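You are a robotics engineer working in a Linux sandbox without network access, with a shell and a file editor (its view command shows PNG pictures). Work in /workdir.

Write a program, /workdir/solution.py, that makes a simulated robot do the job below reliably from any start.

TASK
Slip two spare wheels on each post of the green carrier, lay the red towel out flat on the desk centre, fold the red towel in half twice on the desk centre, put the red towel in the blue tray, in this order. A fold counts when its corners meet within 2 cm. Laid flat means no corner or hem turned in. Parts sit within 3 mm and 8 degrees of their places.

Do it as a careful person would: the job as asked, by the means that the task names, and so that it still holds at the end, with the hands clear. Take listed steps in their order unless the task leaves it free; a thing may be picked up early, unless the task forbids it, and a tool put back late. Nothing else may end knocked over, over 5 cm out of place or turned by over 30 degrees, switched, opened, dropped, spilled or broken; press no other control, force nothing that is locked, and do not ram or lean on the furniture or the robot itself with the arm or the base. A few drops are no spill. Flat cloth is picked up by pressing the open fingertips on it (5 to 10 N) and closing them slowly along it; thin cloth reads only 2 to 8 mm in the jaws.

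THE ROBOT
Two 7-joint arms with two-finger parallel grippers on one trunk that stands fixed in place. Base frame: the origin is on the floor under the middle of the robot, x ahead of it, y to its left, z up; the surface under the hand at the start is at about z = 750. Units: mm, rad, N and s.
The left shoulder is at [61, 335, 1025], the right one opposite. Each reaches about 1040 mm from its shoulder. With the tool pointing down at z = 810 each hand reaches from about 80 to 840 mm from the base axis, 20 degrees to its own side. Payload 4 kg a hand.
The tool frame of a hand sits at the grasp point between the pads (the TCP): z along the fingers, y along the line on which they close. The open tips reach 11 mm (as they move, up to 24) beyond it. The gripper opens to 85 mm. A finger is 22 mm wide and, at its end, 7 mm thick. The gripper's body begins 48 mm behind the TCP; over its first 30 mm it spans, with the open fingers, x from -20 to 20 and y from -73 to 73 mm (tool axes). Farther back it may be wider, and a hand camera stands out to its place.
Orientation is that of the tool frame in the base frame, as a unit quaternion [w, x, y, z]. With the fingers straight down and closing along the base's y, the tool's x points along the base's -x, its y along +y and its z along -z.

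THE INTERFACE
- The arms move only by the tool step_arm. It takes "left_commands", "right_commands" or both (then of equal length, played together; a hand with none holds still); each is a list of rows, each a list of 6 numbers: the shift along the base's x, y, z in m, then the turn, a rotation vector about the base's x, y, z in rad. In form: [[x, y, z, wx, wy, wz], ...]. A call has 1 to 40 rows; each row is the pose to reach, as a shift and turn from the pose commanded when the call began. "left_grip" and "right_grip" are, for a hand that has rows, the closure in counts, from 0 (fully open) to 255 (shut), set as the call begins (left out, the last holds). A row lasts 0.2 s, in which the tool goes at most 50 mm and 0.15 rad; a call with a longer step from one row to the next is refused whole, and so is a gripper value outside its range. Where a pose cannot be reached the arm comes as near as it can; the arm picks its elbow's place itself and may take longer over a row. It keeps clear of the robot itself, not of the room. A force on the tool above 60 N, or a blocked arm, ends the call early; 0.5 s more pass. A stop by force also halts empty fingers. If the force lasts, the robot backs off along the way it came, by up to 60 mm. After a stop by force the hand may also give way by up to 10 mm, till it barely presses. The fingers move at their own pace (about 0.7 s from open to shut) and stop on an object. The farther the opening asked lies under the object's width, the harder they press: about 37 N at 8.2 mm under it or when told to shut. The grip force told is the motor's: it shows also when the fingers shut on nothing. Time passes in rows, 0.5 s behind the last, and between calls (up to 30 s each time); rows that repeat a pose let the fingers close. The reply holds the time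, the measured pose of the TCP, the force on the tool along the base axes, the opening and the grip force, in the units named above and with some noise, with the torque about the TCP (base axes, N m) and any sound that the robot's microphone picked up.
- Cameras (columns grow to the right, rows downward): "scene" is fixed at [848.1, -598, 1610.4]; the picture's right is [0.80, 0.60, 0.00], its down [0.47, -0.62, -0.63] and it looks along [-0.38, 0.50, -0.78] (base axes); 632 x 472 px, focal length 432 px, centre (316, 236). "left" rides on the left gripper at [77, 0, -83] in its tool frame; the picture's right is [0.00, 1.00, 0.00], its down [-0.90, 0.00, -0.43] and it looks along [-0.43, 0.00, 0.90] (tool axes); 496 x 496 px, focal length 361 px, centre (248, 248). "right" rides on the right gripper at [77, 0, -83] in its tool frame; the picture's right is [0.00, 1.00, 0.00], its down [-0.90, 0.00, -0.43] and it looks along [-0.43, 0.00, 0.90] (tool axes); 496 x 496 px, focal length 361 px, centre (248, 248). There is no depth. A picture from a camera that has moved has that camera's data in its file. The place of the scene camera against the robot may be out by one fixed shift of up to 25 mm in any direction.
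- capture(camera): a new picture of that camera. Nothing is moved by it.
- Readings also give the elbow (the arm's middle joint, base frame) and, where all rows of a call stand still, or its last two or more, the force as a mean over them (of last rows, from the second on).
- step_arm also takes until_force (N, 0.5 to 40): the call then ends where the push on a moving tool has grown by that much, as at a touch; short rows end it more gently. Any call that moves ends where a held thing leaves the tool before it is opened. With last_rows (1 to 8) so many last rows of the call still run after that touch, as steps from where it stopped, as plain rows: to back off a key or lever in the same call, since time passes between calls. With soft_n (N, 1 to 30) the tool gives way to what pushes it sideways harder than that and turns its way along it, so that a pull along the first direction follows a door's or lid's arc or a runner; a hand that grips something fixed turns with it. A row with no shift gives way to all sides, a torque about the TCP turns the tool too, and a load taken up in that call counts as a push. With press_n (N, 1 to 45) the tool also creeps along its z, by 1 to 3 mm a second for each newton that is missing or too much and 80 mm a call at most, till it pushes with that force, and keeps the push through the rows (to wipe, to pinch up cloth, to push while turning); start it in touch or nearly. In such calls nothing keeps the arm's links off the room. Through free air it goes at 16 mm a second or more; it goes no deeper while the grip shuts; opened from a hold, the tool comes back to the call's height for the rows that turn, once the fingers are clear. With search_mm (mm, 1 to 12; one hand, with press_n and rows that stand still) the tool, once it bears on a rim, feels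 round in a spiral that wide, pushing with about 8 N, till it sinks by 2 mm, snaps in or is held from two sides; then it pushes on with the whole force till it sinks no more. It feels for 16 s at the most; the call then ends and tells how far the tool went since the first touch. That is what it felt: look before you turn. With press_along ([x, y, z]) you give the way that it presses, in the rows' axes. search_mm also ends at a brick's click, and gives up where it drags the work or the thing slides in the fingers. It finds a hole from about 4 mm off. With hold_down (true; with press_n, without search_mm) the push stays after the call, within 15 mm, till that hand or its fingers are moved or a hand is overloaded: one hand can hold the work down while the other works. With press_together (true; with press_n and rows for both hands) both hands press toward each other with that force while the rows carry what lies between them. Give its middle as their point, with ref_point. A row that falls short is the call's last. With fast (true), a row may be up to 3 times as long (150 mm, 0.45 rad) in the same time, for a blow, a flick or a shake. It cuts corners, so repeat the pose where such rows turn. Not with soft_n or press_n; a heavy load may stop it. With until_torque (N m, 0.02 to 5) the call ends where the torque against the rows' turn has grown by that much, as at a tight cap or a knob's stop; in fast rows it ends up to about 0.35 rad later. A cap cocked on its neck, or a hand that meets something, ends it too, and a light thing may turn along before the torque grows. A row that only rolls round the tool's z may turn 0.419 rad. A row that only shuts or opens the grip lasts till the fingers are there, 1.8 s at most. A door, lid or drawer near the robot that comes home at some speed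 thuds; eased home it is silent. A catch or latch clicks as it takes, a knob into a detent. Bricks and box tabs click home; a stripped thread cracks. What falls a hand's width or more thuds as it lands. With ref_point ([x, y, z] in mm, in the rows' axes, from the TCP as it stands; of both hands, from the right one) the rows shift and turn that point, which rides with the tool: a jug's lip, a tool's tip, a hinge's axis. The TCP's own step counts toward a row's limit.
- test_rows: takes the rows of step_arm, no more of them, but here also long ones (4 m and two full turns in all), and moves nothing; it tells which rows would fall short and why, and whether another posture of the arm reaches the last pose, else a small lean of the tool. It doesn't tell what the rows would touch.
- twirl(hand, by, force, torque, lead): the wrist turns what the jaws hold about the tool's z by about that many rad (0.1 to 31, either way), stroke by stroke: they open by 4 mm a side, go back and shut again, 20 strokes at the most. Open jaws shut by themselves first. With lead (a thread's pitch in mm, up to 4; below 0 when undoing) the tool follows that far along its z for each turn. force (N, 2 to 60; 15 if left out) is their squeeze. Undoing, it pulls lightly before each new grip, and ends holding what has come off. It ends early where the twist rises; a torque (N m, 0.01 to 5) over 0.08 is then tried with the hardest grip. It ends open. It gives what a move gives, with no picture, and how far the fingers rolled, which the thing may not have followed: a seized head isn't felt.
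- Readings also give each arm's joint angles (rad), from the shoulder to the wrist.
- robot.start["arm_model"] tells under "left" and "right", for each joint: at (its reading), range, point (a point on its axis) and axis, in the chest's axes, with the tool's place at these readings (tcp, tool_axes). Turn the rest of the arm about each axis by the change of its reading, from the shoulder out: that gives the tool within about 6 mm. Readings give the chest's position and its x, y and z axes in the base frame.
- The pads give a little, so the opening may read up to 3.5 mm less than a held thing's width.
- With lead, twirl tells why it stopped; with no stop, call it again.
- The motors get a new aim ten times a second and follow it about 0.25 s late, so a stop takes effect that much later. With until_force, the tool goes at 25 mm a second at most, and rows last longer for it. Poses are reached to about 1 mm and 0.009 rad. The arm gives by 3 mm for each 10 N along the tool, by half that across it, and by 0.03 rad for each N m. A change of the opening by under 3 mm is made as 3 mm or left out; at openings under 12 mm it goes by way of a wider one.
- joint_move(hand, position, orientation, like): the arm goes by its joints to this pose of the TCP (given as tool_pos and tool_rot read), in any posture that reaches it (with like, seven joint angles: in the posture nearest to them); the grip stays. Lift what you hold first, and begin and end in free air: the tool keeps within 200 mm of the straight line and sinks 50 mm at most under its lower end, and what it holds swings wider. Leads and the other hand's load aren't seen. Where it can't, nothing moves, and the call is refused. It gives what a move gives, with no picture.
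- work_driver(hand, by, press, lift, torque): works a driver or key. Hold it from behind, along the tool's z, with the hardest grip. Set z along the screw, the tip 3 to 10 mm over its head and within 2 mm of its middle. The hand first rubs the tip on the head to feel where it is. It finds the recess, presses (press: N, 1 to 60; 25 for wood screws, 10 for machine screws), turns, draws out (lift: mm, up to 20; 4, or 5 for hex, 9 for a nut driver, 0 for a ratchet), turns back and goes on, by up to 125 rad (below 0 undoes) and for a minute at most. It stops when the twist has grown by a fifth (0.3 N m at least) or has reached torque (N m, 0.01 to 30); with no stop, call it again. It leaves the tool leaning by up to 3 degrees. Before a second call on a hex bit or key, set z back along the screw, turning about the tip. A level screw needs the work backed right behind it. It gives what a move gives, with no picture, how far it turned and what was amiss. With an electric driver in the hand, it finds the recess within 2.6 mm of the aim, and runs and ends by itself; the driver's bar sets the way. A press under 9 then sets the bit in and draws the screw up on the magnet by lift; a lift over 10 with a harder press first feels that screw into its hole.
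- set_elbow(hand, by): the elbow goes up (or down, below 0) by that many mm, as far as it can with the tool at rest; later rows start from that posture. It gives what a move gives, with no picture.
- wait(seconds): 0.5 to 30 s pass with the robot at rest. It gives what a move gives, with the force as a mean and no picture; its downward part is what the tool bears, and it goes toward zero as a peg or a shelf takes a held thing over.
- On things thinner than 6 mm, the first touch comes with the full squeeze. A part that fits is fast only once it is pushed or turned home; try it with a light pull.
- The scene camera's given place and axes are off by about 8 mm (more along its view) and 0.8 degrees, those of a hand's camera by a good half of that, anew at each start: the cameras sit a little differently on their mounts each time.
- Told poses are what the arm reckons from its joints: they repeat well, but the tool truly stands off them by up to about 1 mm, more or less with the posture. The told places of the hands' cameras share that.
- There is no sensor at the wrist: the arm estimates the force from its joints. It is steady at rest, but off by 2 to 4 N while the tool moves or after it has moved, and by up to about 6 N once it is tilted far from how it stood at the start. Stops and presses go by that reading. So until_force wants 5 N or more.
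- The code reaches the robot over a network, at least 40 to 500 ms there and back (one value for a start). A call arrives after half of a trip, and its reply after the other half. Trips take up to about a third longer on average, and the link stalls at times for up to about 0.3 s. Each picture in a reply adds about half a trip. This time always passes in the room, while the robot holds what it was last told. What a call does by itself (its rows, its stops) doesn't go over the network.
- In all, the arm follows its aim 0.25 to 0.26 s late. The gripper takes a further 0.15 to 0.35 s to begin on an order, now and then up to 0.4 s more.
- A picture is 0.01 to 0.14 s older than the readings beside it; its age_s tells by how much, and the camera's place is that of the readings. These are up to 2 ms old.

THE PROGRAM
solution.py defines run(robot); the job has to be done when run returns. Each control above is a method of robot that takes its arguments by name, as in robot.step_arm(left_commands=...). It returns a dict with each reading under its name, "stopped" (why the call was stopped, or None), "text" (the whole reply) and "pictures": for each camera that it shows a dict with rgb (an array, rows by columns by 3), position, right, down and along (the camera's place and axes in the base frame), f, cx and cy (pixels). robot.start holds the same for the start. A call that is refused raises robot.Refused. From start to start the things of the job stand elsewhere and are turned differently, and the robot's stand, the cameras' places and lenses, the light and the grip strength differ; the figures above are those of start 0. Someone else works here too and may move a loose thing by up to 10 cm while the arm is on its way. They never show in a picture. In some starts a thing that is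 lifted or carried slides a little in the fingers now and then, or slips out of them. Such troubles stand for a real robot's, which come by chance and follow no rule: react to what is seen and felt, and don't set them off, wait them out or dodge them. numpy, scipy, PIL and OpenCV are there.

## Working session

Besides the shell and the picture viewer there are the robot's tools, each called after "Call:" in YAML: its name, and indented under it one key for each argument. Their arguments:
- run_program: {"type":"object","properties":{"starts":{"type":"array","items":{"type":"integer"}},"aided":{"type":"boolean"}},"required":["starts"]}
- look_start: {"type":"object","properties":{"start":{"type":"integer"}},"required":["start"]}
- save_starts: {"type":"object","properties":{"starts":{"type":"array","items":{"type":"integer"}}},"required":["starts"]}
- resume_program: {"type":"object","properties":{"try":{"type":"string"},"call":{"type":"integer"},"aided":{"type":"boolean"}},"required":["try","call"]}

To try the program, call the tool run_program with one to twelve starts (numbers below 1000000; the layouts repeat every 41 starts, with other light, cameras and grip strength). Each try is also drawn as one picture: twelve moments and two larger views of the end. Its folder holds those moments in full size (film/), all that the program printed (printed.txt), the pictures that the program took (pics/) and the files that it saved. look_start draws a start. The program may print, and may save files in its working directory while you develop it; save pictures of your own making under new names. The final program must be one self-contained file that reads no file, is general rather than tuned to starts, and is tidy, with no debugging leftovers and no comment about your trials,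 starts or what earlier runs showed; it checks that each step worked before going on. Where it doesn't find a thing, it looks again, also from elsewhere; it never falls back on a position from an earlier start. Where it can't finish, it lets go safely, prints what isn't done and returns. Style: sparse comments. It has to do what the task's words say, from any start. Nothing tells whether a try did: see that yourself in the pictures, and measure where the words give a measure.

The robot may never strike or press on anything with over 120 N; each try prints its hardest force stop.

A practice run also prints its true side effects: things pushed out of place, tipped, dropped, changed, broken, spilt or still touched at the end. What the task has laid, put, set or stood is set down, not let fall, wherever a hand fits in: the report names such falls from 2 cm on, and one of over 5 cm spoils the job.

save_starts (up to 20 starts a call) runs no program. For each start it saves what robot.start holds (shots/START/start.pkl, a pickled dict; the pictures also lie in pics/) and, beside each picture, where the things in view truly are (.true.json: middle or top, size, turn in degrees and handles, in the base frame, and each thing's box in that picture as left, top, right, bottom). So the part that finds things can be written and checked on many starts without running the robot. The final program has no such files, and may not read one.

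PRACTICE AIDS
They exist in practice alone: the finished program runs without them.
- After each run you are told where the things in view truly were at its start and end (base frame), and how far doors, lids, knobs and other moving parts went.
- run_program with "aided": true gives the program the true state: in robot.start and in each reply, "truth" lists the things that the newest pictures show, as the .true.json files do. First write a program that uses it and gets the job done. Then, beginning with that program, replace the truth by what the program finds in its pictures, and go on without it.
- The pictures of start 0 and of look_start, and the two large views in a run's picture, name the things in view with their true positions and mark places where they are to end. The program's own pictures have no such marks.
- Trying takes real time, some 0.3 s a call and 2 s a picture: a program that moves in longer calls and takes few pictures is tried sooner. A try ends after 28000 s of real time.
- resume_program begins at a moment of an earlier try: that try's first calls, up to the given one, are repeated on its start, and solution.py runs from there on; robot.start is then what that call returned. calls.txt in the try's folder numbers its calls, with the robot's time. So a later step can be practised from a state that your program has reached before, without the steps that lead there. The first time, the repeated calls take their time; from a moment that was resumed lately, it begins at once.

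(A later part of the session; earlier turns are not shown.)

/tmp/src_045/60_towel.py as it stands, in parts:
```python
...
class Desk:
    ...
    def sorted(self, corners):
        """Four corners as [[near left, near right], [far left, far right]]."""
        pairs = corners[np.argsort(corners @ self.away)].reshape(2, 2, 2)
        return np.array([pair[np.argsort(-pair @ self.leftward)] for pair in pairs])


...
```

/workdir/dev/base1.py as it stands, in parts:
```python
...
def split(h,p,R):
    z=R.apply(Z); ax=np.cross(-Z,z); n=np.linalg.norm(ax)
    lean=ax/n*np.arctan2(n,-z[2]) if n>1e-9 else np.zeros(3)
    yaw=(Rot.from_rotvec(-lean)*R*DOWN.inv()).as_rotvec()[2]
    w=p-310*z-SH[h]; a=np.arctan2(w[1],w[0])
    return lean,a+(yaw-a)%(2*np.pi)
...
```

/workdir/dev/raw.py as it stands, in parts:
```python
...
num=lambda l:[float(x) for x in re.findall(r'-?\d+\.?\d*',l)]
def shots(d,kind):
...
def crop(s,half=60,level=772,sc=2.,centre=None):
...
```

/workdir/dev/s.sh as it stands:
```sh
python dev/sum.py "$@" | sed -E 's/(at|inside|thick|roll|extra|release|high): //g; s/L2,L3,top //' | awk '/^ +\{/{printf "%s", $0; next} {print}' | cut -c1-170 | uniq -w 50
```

Call:
run_program:
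  starts: [87,108,128,149,40,83,88,80,84,90,85,82]
  aided: true

```text
start 87: the program ran to its end; ended at 468 s after 204 calls; force stops 0; side effects: none; picture: runs/062_start87/film.png
truly, at the start (base frame, mm): green wheel carrier middle [301.0, -746.0, 789.0], turned -135.0 degrees; white-rimmed spare wheel middle [182.0, -586.0, 766.0], turned -162.0 degrees; white-rimmed spare wheel middle [163.0, -667.0, 768.0], turned -135.0 degrees; white-rimmed spare wheel middle [305.0, -629.0, 767.0], turned 136.0 degrees; white-rimmed spare wheel middle [218.0, -723.0, 768.0], turned -135.0 degrees; red towel middle [459.0, -464.0, 769.0], its own corners [[468.0, -439.0, 753.0], [350.0, -452.0, 753.0], [481.0, -593.0, 753.0], [544.0, -352.0, 753.0]], 29% lying open; desk centre top [513.0, -498.0, 750.0], turned -135.0 degrees; pit tray top [708.0, -215.0, 754.0], turned -135.0 degrees; wheel nut middle [283.0, -870.0, 780.0], turned -115.0 degrees; wheel nut middle [251.0, -902.0, 780.0], turned -165.0 degrees; small plywood board middle [248.0, -693.0, 753.0], turned -135.0 degrees; hub carrier middle [286.0, -871.0, 766.0], turned -115.0 degrees; hub carrier middle [252.0, -904.0, 766.0], turned -165.0 degrees; model shock absorber middle [213.0, -942.0, 757.0], turned -135.0 degrees; tester switch middle [283.0, -976.0, 780.0], slid to 0.0 (shut 0.0, open 10.0); shock absorber rod middle [231.0, -960.0, 757.0], slid to -0.0 (shut 0.0, open 11.0)
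truly, at the end (base frame, mm): green wheel carrier middle [301.0, -746.0, 789.0], turned -135.0 degrees; white-rimmed spare wheel middle [182.0, -586.0, 766.0], turned -162.0 degrees; white-rimmed spare wheel middle [163.0, -667.0, 768.0], turned -135.0 degrees; white-rimmed spare wheel middle [305.0, -629.0, 767.0], turned 136.0 degrees; white-rimmed spare wheel middle [218.0, -723.0, 768.0], turned -135.0 degrees; red towel middle [712.0, -230.0, 769.0], its own corners [[756.0, -328.0, 776.0], [747.0, -328.0, 782.0], [753.0, -324.0, 762.0], [740.0, -327.0, 767.0]], 26% lying open; desk centre top [513.0, -498.0, 750.0], turned -135.0 degrees; pit tray top [708.0, -215.0, 754.0], turned -135.0 degrees; blue tray middle [708.0, -215.0, 765.0], turned -135.0 degrees; small screwdriver middle [884.0, -368.0, 758.0], turned -38.0 degrees; 2 mm black hex key middle [760.0, -583.0, 751.0], turned -147.0 degrees
truly, parts that move: tester switch slides from 0 (shut) to 10 (open) mm: 0 at the start, 0 to 0 on the way, 0 at the end; shock absorber rod slides from 0 (shut) to 11 (open) mm: -0 at the start, -0 to -0 on the way, -0 at the end; right suspension arm turns from 0 (shut) to 22 (open) degrees: -0 at the start, -0 to -0 on the way, -0 at the end; parts scale tare button slides from 0 (shut) to 2 (open) mm: -0 at the start, -0 to -0 on the way, -0 at the end
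END 467.6

start 108: the program ran to its end; ended at 521 s after 234 calls; force stops 0; side effects: none; picture: runs/062_start108/film.png
truly, at the start (base frame, mm): green wheel carrier middle [294.0, -819.0, 788.0], turned 48.0 degrees; white-rimmed spare wheel middle [251.0, -588.0, 766.0], turned -116.0 degrees; white-rimmed spare wheel middle [177.0, -688.0, 768.0], turned -50.0 degrees; white-rimmed spare wheel middle [369.0, -697.0, 768.0], turned 180.0 degrees; white-rimmed spare wheel middle [253.0, -758.0, 768.0], turned -135.0 degrees; red towel middle [493.0, -527.0, 768.0], its own corners [[509.0, -500.0, 753.0], [394.0, -458.0, 756.0], [484.0, -667.0, 754.0], [632.0, -461.0, 753.0]], 33% lying open; desk centre top [548.0, -534.0, 750.0], turned -135.0 degrees; pit tray top [716.0, -279.0, 754.0], turned -142.0 degrees; small plywood board middle [283.0, -728.0, 753.0], turned -135.0 degrees; wheel nut middle [318.0, -905.0, 780.0], turned -115.0 degrees; wheel nut middle [286.0, -937.0, 780.0], turned -165.0 degrees; hub carrier middle [321.0, -906.0, 766.0], turned -115.0 degrees; hub carrier middle [287.0, -940.0, 766.0], turned -165.0 degrees; model shock absorber middle [249.0, -977.0, 757.0], turned -135.0 degrees
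truly, at the end (base frame, mm): green wheel carrier middle [294.0, -819.0, 788.0], turned 48.0 degrees; white-rimmed spare wheel middle [251.0, -588.0, 766.0], turned -116.0 degrees; white-rimmed spare wheel middle [177.0, -688.0, 768.0], turned -50.0 degrees; white-rimmed spare wheel middle [369.0, -697.0, 768.0], turned -180.0 degrees; white-rimmed spare wheel middle [253.0, -758.0, 768.0], turned -135.0 degrees; red towel middle [529.0, -615.0, 762.0], its own corners [[621.0, -581.0, 755.0], [364.0, -569.0, 753.0], [532.0, -578.0, 759.0], [656.0, -743.0, 756.0]], 40% lying open; desk centre top [548.0, -534.0, 750.0], turned -135.0 degrees; pit tray top [716.0, -279.0, 754.0], turned -142.0 degrees
truly, parts that move: shock absorber rod slides from 0 (shut) to 11 (open) mm: -0 at the start, -0 to -0 on the way, -0 at the end; right suspension arm turns from 0 (shut) to 22 (open) degrees: -0 at the start, -0 to -0 on the way, -0 at the end; pinion shaft turns from 0 (shut) to 360 (open) degrees: -0 at the start, -0 to -0 on the way, -0 at the end; crown gear turns from 0 (shut) to 360 (open) degrees: -0 at the start, -0 to -0 on the way, -0 at the end
Not done: time
END 520.4

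start 128: the program ran to its end; ended at 438 s after 200 calls; force stops 0; side effects: none; picture: runs/062_start128/film.png
truly, at the start (base frame, mm): green wheel carrier middle [301.0, -746.0, 789.0], turned -135.0 degrees; white-rimmed spare wheel middle [182.0, -586.0, 766.0], turned -162.0 degrees; white-rimmed spare wheel middle [163.0, -667.0, 768.0], turned -135.0 degrees; white-rimmed spare wheel middle [305.0, -629.0, 767.0], turned 136.0 degrees; white-rimmed spare wheel middle [218.0, -723.0, 768.0], turned -135.0 degrees; red towel middle [459.0, -464.0, 769.0], its own corners [[468.0, -439.0, 753.0], [350.0, -452.0, 753.0], [481.0, -593.0, 753.0], [544.0, -352.0, 753.0]], 29% lying open; desk centre top [513.0, -498.0, 750.0], turned -135.0 degrees; pit tray top [708.0, -215.0, 754.0], turned -135.0 degrees; small plywood board middle [248.0, -693.0, 753.0], turned -135.0 degrees; blue tray middle [708.0, -215.0, 765.0], turned -135.0 degrees; wheel nut middle [283.0, -870.0, 780.0], turned -115.0 degrees; wheel nut middle [251.0, -902.0, 780.0], turned -165.0 degrees; hub carrier middle [286.0, -871.0, 766.0], turned -115.0 degrees
truly, at the end (base frame, mm): green wheel carrier middle [301.0, -746.0, 789.0], turned -135.0 degrees; white-rimmed spare wheel middle [182.0, -586.0, 766.0], turned -162.0 degrees; white-rimmed spare wheel middle [163.0, -667.0, 768.0], turned -135.0 degrees; white-rimmed spare wheel middle [305.0, -629.0, 767.0], turned 136.0 degrees; white-rimmed spare wheel middle [218.0, -723.0, 768.0], turned -135.0 degrees; red towel middle [714.0, -229.0, 771.0], its own corners [[750.0, -331.0, 783.0], [703.0, -316.0, 782.0], [762.0, -307.0, 765.0], [751.0, -326.0, 770.0]], 24% lying open; desk centre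 top [513.0, -498.0, 750.0], turned -135.0 degrees; pit tray top [708.0, -215.0, 754.0], turned -135.0 degrees; blue tray middle [708.0, -215.0, 765.0], turned -135.0 degrees; 2 mm black hex key middle [764.0, -583.0, 751.0], turned -142.0 degrees
truly, parts that move: shock absorber rod slides from 0 (shut) to 11 (open) mm: -0 at the start, -0 to -0 on the way, -0 at the end; tester knob turns from 0 (shut) to 135 (open) degrees: 45 at the start, 45 to 45 on the way, 45 at the end; right suspension arm turns from 0 (shut) to 22 (open) degrees: -0 at the start, -0 to -0 on the way, -0 at the end; pinion shaft turns from 0 (shut) to 360 (open) degrees: -0 at the start, -0 to -0 on the way, -0 at the end; crown gear turns from 0 (shut) to 360 (open) degrees: -0 at the start, -0 to -0 on the way, -0 at the end; parts scale tare button slides from 0 (shut) to 2 (open) mm: -0 at the start, -0 to -0 on the way, -0 at the end
END 437.5

start 149: the program ran to its end; ended at 439 s after 189 calls; force stops 0; side effects: none; picture: runs/062_start149/film.png
truly, at the start (base frame, mm): green wheel carrier middle [294.0, -819.0, 788.0], turned 48.0 degrees; white-rimmed spare wheel middle [251.0, -588.0, 766.0], turned -116.0 degrees; white-rimmed spare wheel middle [178.0, -688.0, 768.0], turned -50.0 degrees; white-rimmed spare wheel middle [369.0, -697.0, 768.0], turned 180.0 degrees; white-rimmed spare wheel middle [253.0, -758.0, 768.0], turned -135.0 degrees; red towel middle [493.0, -527.0, 768.0], its own corners [[509.0, -500.0, 753.0], [394.0, -458.0, 756.0], [484.0, -667.0, 754.0], [632.0, -461.0, 753.0]], 33% lying open; desk centre top [548.0, -534.0, 750.0], turned -135.0 degrees; pit tray top [716.0, -279.0, 754.0], turned -142.0 degrees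; small plywood board middle [283.0, -728.0, 753.0], turned -135.0 degrees; wheel nut middle [318.0, -905.0, 780.0], turned -115.0 degrees; wheel nut middle [287.0, -937.0, 780.0], turned -165.0 degrees; hub carrier middle [321.0, -906.0, 766.0], turned -115.0 degrees; hub carrier middle [287.0, -940.0, 766.0], turned -165.0 degrees; model shock absorber middle [249.0, -977.0, 757.0], turned -135.0 degrees; shock absorber rod middle [267.0, -995.0, 757.0], slid to -0.0 (shut 0.0, open 11.0); model shock absorber middle [224.0, -1002.0, 757.0], turned -135.0 degrees
truly, at the end (base frame, mm): green wheel carrier middle [294.0, -819.0, 788.0], turned 48.0 degrees; white-rimmed spare wheel middle [251.0, -588.0, 766.0], turned -116.0 degrees; white-rimmed spare wheel middle [178.0, -688.0, 768.0], turned -50.0 degrees; white-rimmed spare wheel middle [369.0, -697.0, 768.0], turned 180.0 degrees; white-rimmed spare wheel middle [253.0, -758.0, 768.0], turned -135.0 degrees; red towel middle [607.0, -665.0, 765.0], its own corners [[633.0, -774.0, 776.0], [562.0, -730.0, 768.0], [611.0, -787.0, 753.0], [613.0, -768.0, 761.0]], 26% lying open; desk centre top [548.0, -534.0, 750.0], turned -135.0 degrees; pit tray top [716.0, -279.0, 754.0], turned -142.0 degrees; gearbox cover middle [641.0, -827.0, 761.0], turned 131.0 degrees; model rear wing middle [488.0, -983.0, 781.0], turned -51.0 degrees; black screw middle [732.0, -753.0, 752.0], turned 131.0 degrees; black screw middle [750.0, -735.0, 752.0], turned 131.0 degrees; model car chassis middle [758.0, -929.0, 766.0], turned 136.0 degrees; black screw middle [778.0, -711.0, 752.0], turned 85.0 degrees; hub carrier middle [321.0, -906.0, 766.0], turned -115.0 degrees; right suspension arm middle [857.0, -759.0, 779.0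], turned to -0.0 degrees (shut 0.0, open 22.0)
truly, parts that move: shock absorber rod slides from 0 (shut) to 11 (open) mm: -0 at the start, -0 to -0 on the way, -0 at the end; right suspension arm turns from 0 (shut) to 22 (open) degrees: -0 at the start, -0 to -0 on the way, -0 at the end; tester knob turns from 0 (shut) to 135 (open) degrees: 45 at the start, 45 to 45 on the way, 45 at the end
END 438.7

start 40: the program ran to its end; ended at 645 s after 310 calls; force stops 0; side effects: none; picture: runs/062_start40/film.png
truly, at the start (base frame, mm): green wheel carrier middle [637.0, -262.0, 789.0], turned -92.0 degrees; white-rimmed spare wheel middle [492.0, -174.0, 768.0], turned 180.0 degrees; white-rimmed spare wheel middle [481.0, -347.0, 766.0], turned 30.0 degrees; white-rimmed spare wheel middle [563.0, -218.0, 768.0], turned -92.0 degrees; white-rimmed spare wheel middle [487.0, -248.0, 768.0], turned -161.0 degrees; red towel middle [579.0, 31.0, 773.0], its own corners [[565.0, 78.0, 753.0], [499.0, -45.0, 753.0], [673.0, -3.0, 756.0], [512.0, 146.0, 755.0]], 24% lying open; desk centre top [615.0, 60.0, 750.0], turned -90.0 degrees; pit tray top [553.0, 393.0, 754.0], turned -82.0 degrees; small plywood board middle [562.0, -260.0, 753.0], turned -92.0 degrees; blue tray middle [553.0, 393.0, 765.0], turned -82.0 degrees
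truly, at the end (base frame, mm): green wheel carrier middle [637.0, -262.0, 789.0], turned -92.0 degrees; white-rimmed spare wheel middle [492.0, -174.0, 768.0], turned 180.0 degrees; white-rimmed spare wheel middle [481.0, -347.0, 766.0], turned 30.0 degrees; white-rimmed spare wheel middle [563.0, -218.0, 768.0], turned -92.0 degrees; white-rimmed spare wheel middle [487.0, -248.0, 768.0], turned -161.0 degrees; red towel middle [554.0, 409.0, 767.0], its own corners [[641.0, 485.0, 767.0], [635.0, 484.0, 763.0], [635.0, 482.0, 757.0], [640.0, 470.0, 783.0]], 26% lying open; desk centre top [615.0, 60.0, 750.0], turned -90.0 degrees; pit tray top [553.0, 392.0, 754.0], turned -82.0 degrees; blue tray middle [553.0, 392.0, 765.0], turned -82.0 degrees; small screwdriver middle [785.0, 414.0, 758.0], turned 7.0 degrees; 3 mm silver hex key middle [762.0, 459.0, 751.0], turned -10.0 degrees; parts scale tare button middle [729.0, 645.0, 769.0], slid to -0.0 (shut 0.0, open 2.0); art brush middle [800.0, 558.0, 755.0], turned -1.0 degrees; art brush middle [815.0, 530.0, 755.0], turned 2.0 degrees; white cap middle [860.0, 361.0, 758.0], turned 39.0 degrees; steel parts dish middle [870.0, 470.0, 760.0], turned -90.0 degrees
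truly, parts that move: shock absorber rod slides from 0 (shut) to 11 (open) mm: -0 at the start, -0 to -0 on the way, -0 at the end; tester knob turns from 0 (shut) to 135 (open) degrees: 45 at the start, 45 to 45 on the way, 45 at the end; right suspension arm turns from 0 (shut) to 22 (open) degrees: -0 at the start, -0 to -0 on the way, -0 at the end; pinion shaft turns from 0 (shut) to 360 (open) degrees: -0 at the start, -0 to -0 on the way, -0 at the end; parts scale tare button slides from 0 (shut) to 2 (open) mm: -0 at the start, -0 to -0 on the way, -0 at the end; crown gear turns from 0 (shut) to 360 (open) degrees: -0 at the start, -0 to -0 on the way, -0 at the end
END 644.8

start 83: the program ran to its end; ended at 673 s after 291 calls; force stops 0; side effects: none; picture: runs/062_start83/film.png
truly, at the start (base frame, mm): green wheel carrier middle [729.0, -234.0, 787.0], turned -57.0 degrees; white-rimmed spare wheel middle [540.0, -178.0, 767.0], turned 138.0 degrees; white-rimmed spare wheel middle [537.0, -307.0, 768.0], turned -90.0 degrees; white-rimmed spare wheel middle [618.0, -205.0, 768.0], turned 104.0 degrees; white-rimmed spare wheel middle [615.0, -307.0, 768.0], turned -90.0 degrees; red towel middle [711.0, 15.0, 768.0], its own corners [[705.0, 58.0, 753.0], [593.0, 3.0, 758.0], [792.0, -106.0, 753.0], [761.0, 151.0, 753.0]], 33% lying open; desk centre top [665.0, 60.0, 750.0], turned -90.0 degrees; pit tray top [605.0, 414.0, 754.0], turned -87.0 degrees; small plywood board middle [615.0, -265.0, 753.0], turned -90.0 degrees; wheel nut middle [765.0, -365.0, 780.0], turned -70.0 degrees; wheel nut middle [765.0, -410.0, 780.0], turned -120.0 degrees; hub carrier middle [768.0, -364.0, 766.0], turned -70.0 degrees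; hub carrier middle [767.0, -412.0, 766.0], turned -120.0 degrees; blue tray middle [605.0, 414.0, 765.0], turned -87.0 degrees; model shock absorber middle [767.0, -465.0, 757.0], turned -90.0 degrees
truly, at the end (base frame, mm): green wheel carrier middle [729.0, -234.0, 787.0], turned -57.0 degrees; white-rimmed spare wheel middle [540.0, -178.0, 767.0], turned 138.0 degrees; white-rimmed spare wheel middle [537.0, -307.0, 768.0], turned -90.0 degrees; white-rimmed spare wheel middle [618.0, -205.0, 768.0], turned 104.0 degrees; white-rimmed spare wheel middle [615.0, -307.0, 768.0], turned -90.0 degrees; red towel middle [621.0, 424.0, 766.0], its own corners [[713.0, 488.0, 763.0], [717.0, 491.0, 772.0], [713.0, 473.0, 774.0], [711.0, 481.0, 757.0]], 26% lying open; desk centre top [665.0, 60.0, 750.0], turned -90.0 degrees; pit tray top [605.0, 414.0, 754.0], turned -87.0 degrees; blue tray middle [605.0, 414.0, 765.0], turned -87.0 degrees; small screwdriver middle [836.0, 414.0, 758.0], turned 7.0 degrees; 3 mm silver hex key middle [812.0, 459.0, 751.0], turned -10.0 degrees; parts scale tare button middle [779.0, 645.0, 769.0], slid to -0.0 (shut 0.0, open 2.0); art brush middle [850.0, 558.0, 755.0], turned -1.0 degrees; art brush middle [865.0, 530.0, 755.0], turned 2.0 degrees; white cap middle [910.0, 361.0, 758.0], turned 39.0 degrees; steel parts dish middle [920.0, 470.0, 760.0], turned -90.0 degrees
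truly, parts that move: shock absorber rod slides from 0 (shut) to 11 (open) mm: -0 at the start, -0 to -0 on the way, -0 at the end; right suspension arm turns from 0 (shut) to 22 (open) degrees: -0 at the start, -0 to -0 on the way, -0 at the end; parts scale tare button slides from 0 (shut) to 2 (open) mm: -0 at the start, -0 to -0 on the way, -0 at the end; crown gear turns from 0 (shut) to 360 (open) degrees: -0 at the start, -0 to -0 on the way, -0 at the end
END 672.8

start 88: the program ran to its end; ended at 643 s after 312 calls; force stops 0; side effects: none; picture: runs/062_start88/film.png
truly, at the start (base frame, mm): green wheel carrier middle [607.0, -226.0, 789.0], turned -83.0 degrees; white-rimmed spare wheel middle [418.0, -258.0, 767.0], turned 167.0 degrees; white-rimmed spare wheel middle [467.0, -331.0, 766.0], turned 17.0 degrees; white-rimmed spare wheel middle [527.0, -193.0, 768.0], turned -83.0 degrees; white-rimmed spare wheel middle [537.0, -276.0, 768.0], turned -83.0 degrees; red towel middle [537.0, 72.0, 768.0], its own corners [[514.0, 100.0, 753.0], [448.0, -7.0, 757.0], [673.0, 18.0, 754.0], [510.0, 223.0, 753.0]], 33% lying open; desk centre top [565.0, 60.0, 750.0], turned -90.0 degrees; pit tray top [506.0, 391.0, 754.0], turned -91.0 degrees; small plywood board middle [532.0, -235.0, 753.0], turned -83.0 degrees; wheel nut middle [665.0, -365.0, 780.0], turned -70.0 degrees; wheel nut middle [665.0, -410.0, 780.0], turned -120.0 degrees; hub carrier middle [668.0, -364.0, 766.0], turned -70.0 degrees; hub carrier middle [667.0, -412.0, 766.0], turned -120.0 degrees; drive shaft middle [728.0, -290.0, 753.0], turned -94.0 degrees; model shock absorber middle [667.0, -465.0, 757.0], turned -90.0 degrees; shock absorber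 rod middle [692.0, -465.0, 757.0], slid to -0.0 (shut 0.0, open 11.0)
truly, at the end (base frame, mm): green wheel carrier middle [607.0, -226.0, 789.0], turned -83.0 degrees; white-rimmed spare wheel middle [418.0, -258.0, 767.0], turned 167.0 degrees; white-rimmed spare wheel middle [467.0, -331.0, 766.0], turned 17.0 degrees; white-rimmed spare wheel middle [527.0, -193.0, 768.0], turned -83.0 degrees; white-rimmed spare wheel middle [537.0, -276.0, 768.0], turned -83.0 degrees; red towel middle [520.0, 404.0, 768.0], its own corners [[615.0, 455.0, 757.0], [617.0, 453.0, 778.0], [619.0, 458.0, 770.0], [613.0, 459.0, 764.0]], 25% lying open; desk centre top [565.0, 60.0, 750.0], turned -90.0 degrees; pit tray top [506.0, 391.0, 754.0], turned -91.0 degrees; blue tray middle [506.0, 391.0, 765.0], turned -91.0 degrees; small screwdriver middle [736.0, 414.0, 758.0], turned 7.0 degrees; 3 mm silver hex key middle [712.0, 459.0, 751.0], turned -10.0 degrees; art brush middle [750.0, 558.0, 755.0], turned -1.0 degrees; art brush middle [765.0, 530.0, 755.0], turned 2.0 degrees; steel parts dish middle [820.0, 470.0, 760.0], turned -90.0 degrees; 2 mm black hex key middle [800.0, 175.0, 751.0], turned -102.0 degrees; wheel nut middle [665.0, -410.0, 780.0], turned -120.0 degrees
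truly, parts that move: shock absorber rod slides from 0 (shut) to 11 (open) mm: -0 at the start, -0 to -0 on the way, -0 at the end; parts scale tare button slides from 0 (shut) to 2 (open) mm: -0 at the start, -0 to -0 on the way, -0 at the end; right suspension arm turns from 0 (shut) to 22 (open) degrees: -0 at the start, -0 to -0 on the way, -0 at the end; crown gear turns from 0 (shut) to 360 (open) degrees: -0 at the start, -0 to -0 on the way, -0 at the end
END 642.5

start 80: the program ran to its end; ended at 620 s after 313 calls; force stops 0; side effects: none; picture: runs/062_start80/film.png
truly, at the start (base frame, mm): green wheel carrier middle [676.0, -200.0, 789.0], turned -95.0 degrees; white-rimmed spare wheel middle [527.0, -146.0, 768.0], turned -95.0 degrees; white-rimmed spare wheel middle [520.0, -229.0, 768.0], turned -95.0 degrees; white-rimmed spare wheel middle [604.0, -152.0, 768.0], turned -95.0 degrees; white-rimmed spare wheel middle [593.0, -225.0, 768.0], turned 40.0 degrees; red towel middle [613.0, 147.0, 769.0], its own corners [[600.0, 175.0, 753.0], [517.0, 84.0, 753.0], [730.0, 73.0, 753.0], [602.0, 290.0, 753.0]], 31% lying open; desk centre top [665.0, 110.0, 750.0], turned -90.0 degrees; pit tray top [603.0, 477.0, 754.0], turned -85.0 degrees; small plywood board middle [601.0, -194.0, 753.0], turned -95.0 degrees; blue tray middle [603.0, 477.0, 765.0], turned -85.0 degrees; wheel nut middle [765.0, -360.0, 780.0], turned -120.0 degrees; hub carrier middle [768.0, -314.0, 766.0], turned -70.0 degrees; hub carrier middle [767.0, -362.0, 766.0], turned -120.0 degrees
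truly, at the end (base frame, mm): green wheel carrier middle [676.0, -200.0, 789.0], turned -95.0 degrees; white-rimmed spare wheel middle [527.0, -146.0, 768.0], turned -95.0 degrees; white-rimmed spare wheel middle [520.0, -229.0, 768.0], turned -95.0 degrees; white-rimmed spare wheel middle [604.0, -152.0, 768.0], turned -95.0 degrees; white-rimmed spare wheel middle [593.0, -225.0, 768.0], turned 40.0 degrees; red towel middle [611.0, 494.0, 768.0], its own corners [[706.0, 549.0, 762.0], [710.0, 551.0, 768.0], [707.0, 547.0, 775.0], [702.0, 546.0, 757.0]], 25% lying open; desk centre top [665.0, 110.0, 750.0], turned -90.0 degrees; pit tray top [603.0, 477.0, 754.0], turned -85.0 degrees; blue tray middle [603.0, 477.0, 765.0], turned -85.0 degrees; 3 mm silver hex key middle [812.0, 509.0, 751.0], turned -10.0 degrees; small screwdriver middle [836.0, 464.0, 758.0], turned 7.0 degrees; parts scale tare button middle [779.0, 695.0, 769.0], slid to -0.0 (shut 0.0, open 2.0); art brush middle [850.0, 608.0, 755.0], turned -1.0 degrees; art brush middle [865.0, 580.0, 755.0], turned 2.0 degrees; steel parts dish middle [920.0, 520.0, 760.0], turned -90.0 degrees; white cap middle [910.0, 411.0, 758.0], turned 39.0 degrees
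truly, parts that move: shock absorber rod slides from 0 (shut) to 11 (open) mm: -0 at the start, -0 to -0 on the way, -0 at the end; right suspension arm turns from 0 (shut) to 22 (open) degrees: -0 at the start, -0 to -0 on the way, -0 at the end; parts scale tare button slides from 0 (shut) to 2 (open) mm: -0 at the start, -0 to -0 on the way, -0 at the end; pinion shaft turns from 0 (shut) to 360 (open) degrees: -0 at the start, -0 to -0 on the way, -0 at the end; crown gear turns from 0 (shut) to 360 (open) degrees: -0 at the start, -0 to -0 on the way, -0 at the end
END 619.9

start 84: the program ran to its end; ended at 596 s after 306 calls; force stops 0; side effects: none; picture: runs/062_start84/film.png
truly, at the start (base frame, mm): green wheel carrier middle [679.0, -324.0, 789.0], turned -80.0 degrees; white-rimmed spare wheel middle [535.0, -349.0, 768.0], turned 3.0 degrees; white-rimmed spare wheel middle [528.0, -427.0, 768.0], turned 77.0 degrees; white-rimmed spare wheel middle [598.0, -295.0, 768.0], turned -80.0 degrees; white-rimmed spare wheel middle [612.0, -378.0, 768.0], turned -80.0 degrees; red towel middle [638.0, 28.0, 769.0], its own corners [[626.0, 72.0, 753.0], [529.0, -14.0, 759.0], [742.0, -64.0, 753.0], [630.0, 166.0, 753.0]], 29% lying open; desk centre top [665.0, -40.0, 750.0], turned -90.0 degrees; pit tray top [595.0, 316.0, 754.0], turned -91.0 degrees; small plywood board middle [605.0, -337.0, 753.0], turned -80.0 degrees
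truly, at the end (base frame, mm): green wheel carrier middle [679.0, -324.0, 789.0], turned -80.0 degrees; white-rimmed spare wheel middle [535.0, -349.0, 768.0], turned 3.0 degrees; white-rimmed spare wheel middle [528.0, -427.0, 768.0], turned 77.0 degrees; white-rimmed spare wheel middle [598.0, -295.0, 768.0], turned -80.0 degrees; white-rimmed spare wheel middle [612.0, -378.0, 768.0], turned -80.0 degrees; red towel middle [610.0, 338.0, 769.0], its own corners [[706.0, 381.0, 757.0], [710.0, 373.0, 780.0], [711.0, 389.0, 771.0], [709.0, 386.0, 765.0]], 24% lying open; desk centre top [665.0, -40.0, 750.0], turned -90.0 degrees; pit tray top [595.0, 316.0, 754.0], turned -91.0 degrees; blue tray middle [595.0, 316.0, 765.0], turned -91.0 degrees; small screwdriver middle [835.0, 314.0, 758.0], turned 7.0 degrees; 3 mm silver hex key middle [812.0, 359.0, 751.0], turned -10.0 degrees; art brush middle [850.0, 458.0, 755.0], turned -1.0 degrees; art brush middle [865.0, 430.0, 755.0], turned 2.0 degrees; steel parts dish middle [920.0, 370.0, 760.0], turned -90.0 degrees; parts scale middle [865.0, 600.0, 759.0], turned -90.0 degrees; 2 mm black hex key middle [900.0, 76.0, 751.0], turned -101.0 degrees
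truly, parts that move: shock absorber rod slides from 0 (shut) to 11 (open) mm: -0 at the start, -0 to -0 on the way, -0 at the end; right suspension arm turns from 0 (shut) to 22 (open) degrees: -0 at the start, -0 to -0 on the way, -0 at the end; parts scale tare button slides from 0 (shut) to 2 (open) mm: -0 at the start, -0 to -0 on the way, -0 at the end; crown gear turns from 0 (shut) to 360 (open) degrees: -0 at the start, -0 to -0 on the way, -0 at the end
END 596.3

start 90: the program ran to its end; ended at 523 s after 226 calls; force stops 0; side effects: none; picture: runs/062_start90/film.png
truly, at the start (base frame, mm): green wheel carrier middle [640.0, -365.0, 789.0], turned -90.0 degrees; white-rimmed spare wheel middle [497.0, -289.0, 768.0], turned 81.0 degrees; white-rimmed spare wheel middle [447.0, -412.0, 767.0], turned 133.0 degrees; white-rimmed spare wheel middle [565.0, -323.0, 768.0], turned -90.0 degrees; white-rimmed spare wheel middle [560.0, -453.0, 767.0], turned -40.0 degrees; red towel middle [606.0, 32.0, 770.0], its own corners [[586.0, 59.0, 753.0], [513.0, -36.0, 757.0], [727.0, -29.0, 753.0], [572.0, 160.0, 790.0]], 29% lying open; desk centre top [615.0, -40.0, 750.0], turned -90.0 degrees; pit tray top [543.0, 249.0, 754.0], turned -89.0 degrees; small plywood board middle [565.0, -365.0, 753.0], turned -90.0 degrees; wheel nut middle [715.0, -465.0, 780.0], turned -70.0 degrees; wheel nut middle [715.0, -510.0, 780.0], turned -120.0 degrees; hub carrier middle [718.0, -464.0, 766.0], turned -70.0 degrees; hub carrier middle [717.0, -512.0, 766.0], turned -120.0 degrees; blue tray middle [543.0, 249.0, 765.0], turned -89.0 degrees; model shock absorber middle [716.0, -565.0, 757.0], turned -90.0 degrees; model shock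 absorber middle [716.0, -600.0, 757.0], turned -90.0 degrees
truly, at the end (base frame, mm): green wheel carrier middle [640.0, -365.0, 789.0], turned -90.0 degrees; white-rimmed spare wheel middle [497.0, -289.0, 768.0], turned 81.0 degrees; white-rimmed spare wheel middle [447.0, -412.0, 767.0], turned 133.0 degrees; white-rimmed spare wheel middle [565.0, -323.0, 768.0], turned -90.0 degrees; white-rimmed spare wheel middle [560.0, -453.0, 767.0], turned -40.0 degrees; red towel middle [630.0, -48.0, 754.0], its own corners [[427.0, -173.0, 755.0], [448.0, 104.0, 753.0], [817.0, 11.0, 753.0], [816.0, -181.0, 767.0]], 94% lying open; desk centre top [615.0, -40.0, 750.0], turned -90.0 degrees; pit tray top [543.0, 251.0, 754.0], turned -88.0 degrees; instruction sheet middle [535.0, 700.0, 750.0], its own corners [[423.0, 762.0, 750.0], [438.0, 615.0, 750.0], [647.0, 637.0, 750.0], [632.0, 784.0, 750.0]], 100% lying open; blue tray middle [543.0, 251.0, 765.0], turned -88.0 degrees; parts scale tare button middle [729.0, 545.0, 769.0], slid to -0.0 (shut 0.0, open 2.0)
truly, parts that move: shock absorber rod slides from 0 (shut) to 11 (open) mm: -0 at the start, -0 to -0 on the way, -0 at the end; parts scale tare button slides from 0 (shut) to 2 (open) mm: -0 at the start, -0 to -0 on the way, -0 at the end; right suspension arm turns from 0 (shut) to 22 (open) degrees: -0 at the start, -0 to -0 on the way, -0 at the end; crown gear turns from 0 (shut) to 360 (open) degrees: -0 at the start, -0 to -0 on the way, -0 at the end
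Not done: time
END 521.8

start 85: the program ran to its end; ended at 643 s after 329 calls; force stops 0; side effects: none; picture: runs/062_start85/film.png
truly, at the start (base frame, mm): green wheel carrier middle [633.0, -436.0, 789.0], turned -86.0 degrees; white-rimmed spare wheel middle [459.0, -388.0, 768.0], turned -167.0 degrees; white-rimmed spare wheel middle [483.0, -488.0, 768.0], turned -86.0 degrees; white-rimmed spare wheel middle [555.0, -399.0, 768.0], turned -86.0 degrees; white-rimmed spare wheel middle [561.0, -483.0, 768.0], turned -86.0 degrees; red towel middle [568.0, -65.0, 768.0], its own corners [[556.0, -33.0, 753.0], [453.0, -96.0, 756.0], [670.0, -159.0, 753.0], [598.0, 80.0, 753.0]], 32% lying open; desk centre top [615.0, -90.0, 750.0], turned -90.0 degrees; pit tray top [550.0, 272.0, 754.0], turned -88.0 degrees; small plywood board middle [558.0, -441.0, 753.0], turned -86.0 degrees; wheel nut middle [715.0, -515.0, 780.0], turned -70.0 degrees; wheel nut middle [715.0, -560.0, 780.0], turned -120.0 degrees; hub carrier middle [718.0, -514.0, 766.0], turned -70.0 degrees; hub carrier middle [717.0, -561.0, 766.0], turned -120.0 degrees; model shock absorber middle [717.0, -615.0, 757.0], turned -90.0 degrees; model shock absorber middle [717.0, -650.0, 757.0], turned -90.0 degrees; shock absorber rod middle [742.0, -615.0, 757.0], slid to -0.0 (shut 0.0, open 11.0)
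truly, at the end (base frame, mm): green wheel carrier middle [633.0, -436.0, 789.0], turned -86.0 degrees; white-rimmed spare wheel middle [459.0, -388.0, 768.0], turned -167.0 degrees; white-rimmed spare wheel middle [483.0, -488.0, 768.0], turned -86.0 degrees; white-rimmed spare wheel middle [555.0, -399.0, 768.0], turned -86.0 degrees; white-rimmed spare wheel middle [561.0, -483.0, 768.0], turned -86.0 degrees; red towel middle [563.0, 285.0, 767.0], its own corners [[657.0, 340.0, 774.0], [653.0, 349.0, 757.0], [655.0, 347.0, 764.0], [659.0, 348.0, 769.0]], 26% lying open; desk centre top [615.0, -90.0, 750.0], turned -90.0 degrees; pit tray top [550.0, 272.0, 754.0], turned -88.0 degrees; blue tray middle [550.0, 272.0, 765.0], turned -88.0 degrees; small screwdriver middle [785.0, 264.0, 758.0], turned 7.0 degrees; 3 mm silver hex key middle [762.0, 309.0, 751.0], turned -10.0 degrees; parts scale tare button middle [729.0, 495.0, 769.0], slid to -0.0 (shut 0.0, open 2.0); art brush middle [800.0, 408.0, 755.0], turned -1.0 degrees; art brush middle [815.0, 380.0, 755.0], turned 2.0 degrees; steel parts dish middle [870.0, 320.0, 760.0], turned -90.0 degrees; instruction sheet middle [535.0, 650.0, 750.0], its own corners [[423.0, 713.0, 750.0], [438.0, 565.0, 750.0], [647.0, 587.0, 750.0], [632.0, 735.0, 750.0]], 100% lying open
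truly, parts that move: shock absorber rod slides from 0 (shut) to 11 (open) mm: -0 at the start, -0 to -0 on the way, -0 at the end; right suspension arm turns from 0 (shut) to 22 (open) degrees: -0 at the start, -0 to -0 on the way, -0 at the end; parts scale tare button slides from 0 (shut) to 2 (open) mm: -0 at the start, -0 to -0 on the way, -0 at the end
END 643.0

start 82: the program ran to its end; ended at 561 s after 290 calls; force stops 0; side effects: none; picture: runs/062_start82/film.png
truly, at the start (base frame, mm): green wheel carrier middle [576.0, -447.0, 787.0], turned -88.0 degrees; white-rimmed spare wheel middle [488.0, -320.0, 768.0], turned 13.0 degrees; white-rimmed spare wheel middle [413.0, -393.0, 768.0], turned -94.0 degrees; white-rimmed spare wheel middle [582.0, -301.0, 768.0], turned 36.0 degrees; white-rimmed spare wheel middle [408.0, -278.0, 767.0], turned -23.0 degrees; red towel middle [536.0, -26.0, 774.0], its own corners [[529.0, 13.0, 753.0], [453.0, -100.0, 753.0], [625.0, -52.0, 755.0], [516.0, 123.0, 770.0]], 23% lying open; desk centre top [565.0, -40.0, 750.0], turned -90.0 degrees; pit tray top [493.0, 338.0, 754.0], turned -92.0 degrees; small plywood board middle [506.0, -365.0, 753.0], turned -90.0 degrees; wheel nut middle [665.0, -465.0, 780.0], turned -70.0 degrees; hub carrier middle [668.0, -464.0, 766.0], turned -70.0 degrees; hub carrier middle [667.0, -511.0, 766.0], turned -120.0 degrees; model shock absorber middle [667.0, -565.0, 757.0], turned -90.0 degrees; model shock absorber middle [667.0, -600.0, 757.0], turned -90.0 degrees; shock absorber rod middle [692.0, -565.0, 757.0], slid to -0.0 (shut 0.0, open 11.0); 2 mm black hex key middle [800.0, 75.0, 751.0], turned -102.0 degrees
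truly, at the end (base frame, mm): green wheel carrier middle [576.0, -447.0, 787.0], turned -88.0 degrees; white-rimmed spare wheel middle [488.0, -320.0, 768.0], turned 13.0 degrees; white-rimmed spare wheel middle [413.0, -393.0, 768.0], turned -94.0 degrees; white-rimmed spare wheel middle [582.0, -301.0, 768.0], turned 36.0 degrees; white-rimmed spare wheel middle [408.0, -278.0, 767.0], turned -23.0 degrees; red towel middle [504.0, 346.0, 766.0], its own corners [[599.0, 393.0, 774.0], [600.0, 396.0, 757.0], [603.0, 400.0, 763.0], [602.0, 402.0, 768.0]], 26% lying open; desk centre top [565.0, -40.0, 750.0], turned -90.0 degrees; pit tray top [493.0, 338.0, 754.0], turned -92.0 degrees; blue tray middle [493.0, 338.0, 765.0], turned -92.0 degrees; 3 mm silver hex key middle [712.0, 359.0, 751.0], turned -10.0 degrees; small screwdriver middle [735.0, 314.0, 758.0], turned 7.0 degrees; parts scale tare button middle [679.0, 545.0, 769.0], slid to -0.0 (shut 0.0, open 2.0); art brush middle [750.0, 458.0, 755.0], turned -1.0 degrees; art brush middle [765.0, 430.0, 755.0], turned 2.0 degrees; small plywood board middle [506.0, -365.0, 753.0], turned -90.0 degrees; parts scale middle [765.0, 600.0, 759.0], turned -90.0 degrees
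truly, parts that move: shock absorber rod slides from 0 (shut) to 11 (open) mm: -0 at the start, -0 to -0 on the way, -0 at the end; tester knob turns from 0 (shut) to 135 (open) degrees: 45 at the start, 45 to 45 on the way, 45 at the end; right suspension arm turns from 0 (shut) to 22 (open) degrees: -0 at the start, -0 to -0 on the way, -0 at the end; pinion shaft turns from 0 (shut) to 360 (open) degrees: -0 at the start, -0 to -0 on the way, -0 at the end; crown gear turns from 0 (shut) to 360 (open) degrees: -0 at the start, -0 to -0 on the way, -0 at the end; parts scale tare button slides from 0 (shut) to 2 (open) mm: -0 at the start, -0 to -0 on the way, -0 at the end
END 560.6
```

```bash
cd /workdir; cp /tmp/solution_061.py solution.py; sed -i 's/cut -c1-170/cut -c1-190/' dev/s.sh; bash dev/s.sh 062 | sed -E 's/ +/ /g'
```

```text
== 40 rounds 2222
 f1 target [0,7] source [1,13] jaws 4 4 dims [186,185,279,279] has gap [ 5. 15.]
 seco MAX 15 jaws 6 8 [[1,7],[1,11],[0,-4]] z [3,9,15,29] dims [198,198,132,146] has gap [12. 14.]
 stow MAX 9 jaws 15 [[3,0],[5,1],[2,-7]] z [7,13,19,27] dims [185,195,136,126] has gap [9.] feel [([20.8, 19. , 18.8]), ([19. , 17.8, 17.6])] rounds l2
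 f1 target [-3,2] source [-4,18] jaws 4 4 dims [194,195,281,277] has gap [ 4. 14.]
 seco MAX 13 jaws 6 9 [[-2,5],[2,4],[-4,-7]] z [3,8,12,29] dims [191,187,137,141] has gap [8. 8.]
 stow MAX 15 jaws 19 [[-1,3],[6,4],[3,-11]] z [7,13,17,32] dims [165,184,141,143] NOT gap [13.] feel [([18.9, 18.2, 18. ]), ([21.5, 20. , 20.2])] 
== 80 rounds 22
 f1 target [0,8] source [6,10] jaws 4 4 dims [185,185,279,279] has gap [ 2. 12.]
 seco MAX 15 jaws 6 8 [[-1,8],[5,9],[2,-6]] z [3,10,16,30] dims [195,195,134,144] has gap [12. 7.]
 stow MAX 13 jaws 16 [[0,0],[7,1],[5,-11]] z [7,15,21,25] dims [192,206,136,126] has gap [12.] feel [([19.3, 16.9, 16.8]), ([18.8, 16.6, 16.5])] rounds l222
 f1 target [1,6] source [3,13] jaws 4 4 dims [196,198,277,275] has gap [ 4. 12.]
 seco MAX 15 jaws 6 8 [[1,7],[6,7],[3,-7]] z [3,7,15,29] dims [195,193,130,140] has gap [13. 8.]
 stow MAX 10 jaws 16 [[5,2],[9,4],[3,1]] z [7,12,18,25] dims [195,186,135,122] NOT gap [6.] feel [([20.3, 18.2, 18.3]), ([18.9, 16.6, 16.7])] 
== 82 rounds 2222
 f1 target [-1,7] source [-1,12] jaws 4 4 dims [196,199,280,280] has gap [ 3. 10.]
 second_fold False jaws 4 8 rounds 2222
 f1 target [-1,7] source [3,13] jaws 4 4 dims [188,188,279,284] has gap [ 4. 13.]
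 seco MAX 11 jaws 7 8 [[1,8],[1,11],[-4,2]] z [3,8,14,21] dims [198,196,129,144] has gap [9. 5.]
 stow MAX 11 jaws 18 [[3,5],[1,7],[-2,-3]] z [7,13,18,24] dims [191,202,131,148] has gap [9.] feel [([19.3, 18.3, 17.8]), ([18.8, 17.7, 17.5])] 
== 83 rounds 22
 f1 target [-1,2] source [7,15] jaws 4 4 dims [182,185,278,275] has gap [ 7. 18.]
 seco MAX 11 jaws 7 7 [[0,7],[9,7],[2,-2]] z [3,9,13,30] dims [190,198,137,142] has gap [ 8. 11.]
 stow MAX 12 jaws 18 [[0,0],[8,-1],[0,-10]] z [7,13,19,25] dims [186,194,137,127] has gap [12.] feel [([19.3, 18.3, 18. ]), ([17.6, 17.2, 17.1])] rounds l22
 f1 target [5,10] source [3,7] jaws 4 4 dims [198,197,277,278] has gap [ 8. 12.]
 seco MAX 22 jaws 7 8 [[4,10],[8,13],[7,-9]] z [3,8,13,29] dims [201,197,128,146] has gap [19. 9.]
 stow MAX 19 jaws 17 [[1,6],[5,10],[0,-9]] z [7,13,21,24] dims [197,193,134,130] has gap [17.] feel [([18.2, 17. , 16.7]), ([17.6, 16.5, 16.4])] 
== 84 rounds 2
 f1 target [3,8] source [11,15] jaws 4 4 dims [198,195,277,285] has gap [ 4. 22.]
 seco MAX 15 jaws 7 12 [[1,10],[5,8],[-8,2]] z [3,8,13,29] dims [193,193,134,140] has gap [11. 5.]
 stow MAX 10 jaws 18 [[3,1],[2,-2],[-6,-5]] z [8,13,19,25] dims [194,183,137,120] NOT gap [10.] feel [([18.7, 17.7, 17.7]), ([19. , 17.7, 17.7])] rounds l2222
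 f1 target [-1,7] source [5,12] jaws 4 4 dims [187,187,280,282] has gap [ 4. 14.]
 seco MAX 15 jaws 6 8 [[1,8],[1,13],[-2,-2]] z [3,10,16,28] dims [198,198,135,148] has gap [13. 9.]
 stow MAX 13 jaws 18 [[5,8],[11,7],[9,2]] z [7,12,19,39] dims [203,200,140,85] NOT gap [4.] feel [([27.6, 25.6, 25.3]), ([20.6, 19.4, 19.5])] 
== 85 rounds 22
 f1 target [-1,8] source [7,14] jaws 4 4 dims [186,185,280,281] has gap [ 4. 19.]
 seco MAX 12 jaws 7 9 [[-1,8],[-1,12],[-7,2]] z [3,9,14,23] dims [197,200,132,146] has gap [ 9. 11.]
 stow MAX 11 jaws 19 [[-3,4],[-3,4],[-10,3]] z [7,14,20,26] dims [188,194,133,138] has gap [9.] feel [([19.3, 17.6, 17.4]), ([19.2, 17.5, 17.5])] rounds 22222
 f1 target [1,10] source [2,13] jaws 4 4 dims [188,183,278,284] has gap [ 2. 11.]
 seco MAX 15 jaws 7 9 [[1,10],[4,13],[1,-2]] z [3,8,14,22] dims [196,196,135,149] has gap [13. 9.]
 stow MAX 12 jaws 18 [[1,-2],[6,-1],[1,-12]] z [7,13,19,24] dims [185,193,133,125] has gap [9.] feel [([19. , 18.6, 18.5]), ([18.1, 16.9, 16.9])] 
== 87 rounds 222
 SHORT 314.6 ['left the arm would meet the other arm; short by 11.0 mm and 0.0 rad)']
 f1 target [3,-4] source [-3,14] jaws 4 4 dims [404,394,135,136] has gap [ 7. 12.]
 seco MAX 12 jaws 7 [[6,-1],[-1,3],[7,-6]] z [5,10,25,28] dims [187,202,142,138] has gap [12. 11.]
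 stow MAX 17 jaws 16 [[8,-11],[-3,2],[3,-3]] z [16,18,33,34] dims [181,199,146,124] has gap [18.] feel [([25.9, 24.1, 23.7]), ([21.8, 19.8, 20. ])] 
== 88 rounds 22
 f1 target [-6,8] source [5,15] jaws 4 4 dims [188,185,281,286] has gap [12. 18.]
 seco MAX 12 jaws 7 9 [[-5,9],[-2,8],[-9,-2]] z [3,8,14,28] dims [198,201,133,144] has gap [8. 4.]
 stow MAX 16 jaws 22 [[-10,13],[-1,13],[-8,8]] z [7,11,16,26] dims [191,192,135,120] NOT gap [8.] feel [([20.4, 19.2, 19.2]), ([18.3, 16.9, 16.9])] rounds 2222
 f1 target [-2,5] source [0,14] jaws 4 4 dims [185,187,280,279] has gap [ 6. 13.]
 seco MAX 14 jaws 7 10 [[-3,7],[2,3],[0,-7]] z [3,11,20,32] dims [200,201,135,139] has gap [8. 4.]
 stow MAX 9 jaws 16 [[-2,4],[4,2],[1,-4]] z [7,14,19,26] dims [190,197,136,121] NOT gap [3.] feel [([20.7, 19.1, 19.1]), ([18.6, 17.7, 17.8])] 
== 90 rounds 222
 f1 target [-1,2] source [4,13] jaws 5 4 dims [198,201,279,279] has gap [ 3. 14.]
 seco MAX 19 jaws 7 11 [[-1,5],[-1,8],[-4,-10]] z [3,8,14,31] dims [185,188,134,146] has gap [17. 10.]
 stow MAX 16 jaws 20 [[2,0],[1,0],[-3,-15]] z [8,14,24,25] dims [176,187,139,136] NOT gap [15.] feel [([18.7, 17.2, 17.2]), ([19.2, 16.7, 16.9])] 
 rounds 222 unfinished
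== 108 
 SHORT 177.0 ['left the arm would meet the other arm; short by 24.0 mm and 0.03 rad)'] 
 rounds 2rrr222rr2r unfinished
== 128 rounds 222
 f1 target [-8,-3] source [-5,17] jaws 4 4 dims [403,400,137,135] has gap [28. 17.]
 seco MAX 18 jaws 7 [[-6,-1],[-2,-1],[10,-9]] z [3,9,19,25] dims [192,199,150,147] NOT gap [9. 7.]
 stow MAX 25 jaws 18 [[17,-1],[20,3],[25,1]] z [17,27,39,42] dims [188,190,151,127] has gap [10.] feel [([29.2, 27.4, 26.4]), ([24.2, 21.9, 21.8])] 
== 149 rounds 2rrr22
 f1 target [-14,-13] source [-13,34] jaws 3 3 dims [400,394,136,137] has gap [23. 5.]
 seco MAX 84 jaws 6 [[-14,-13],[-25,4],[1,-75]] z [3,11,26,18] dims [180,202,160,126] NOT
 SHORT 438.7 ['right joint 4 at its end (1 is at the shoulder); short by 5.0 mm and 0.01 rad)'] gap [75. 60.] 
```

```bash
cd /workdir/dev; cat > t_tuck.py <<'E'
from raw import *
import sys
ims=[]
for d in sorted(glob.glob('/workdir/runs/%s_start*'%sys.argv[1])):
    for x in shots(d.split('/')[-1],'stow True'):
        c=np.reshape(num(x['line'])[:8],(4,2)).mean(0)
        ims.append(crop(x,half=140,sc=1.0,centre=c))
ims+=[ims[0]*0]*(-len(ims)%5)
cv2.imwrite('/tmp/a.png',np.vstack([np.hstack(ims[i:i+5]) for i in range(0,len(ims),5)])[...,::-1])
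E
python t_tuck.py 062
```

```text
(no output)
```

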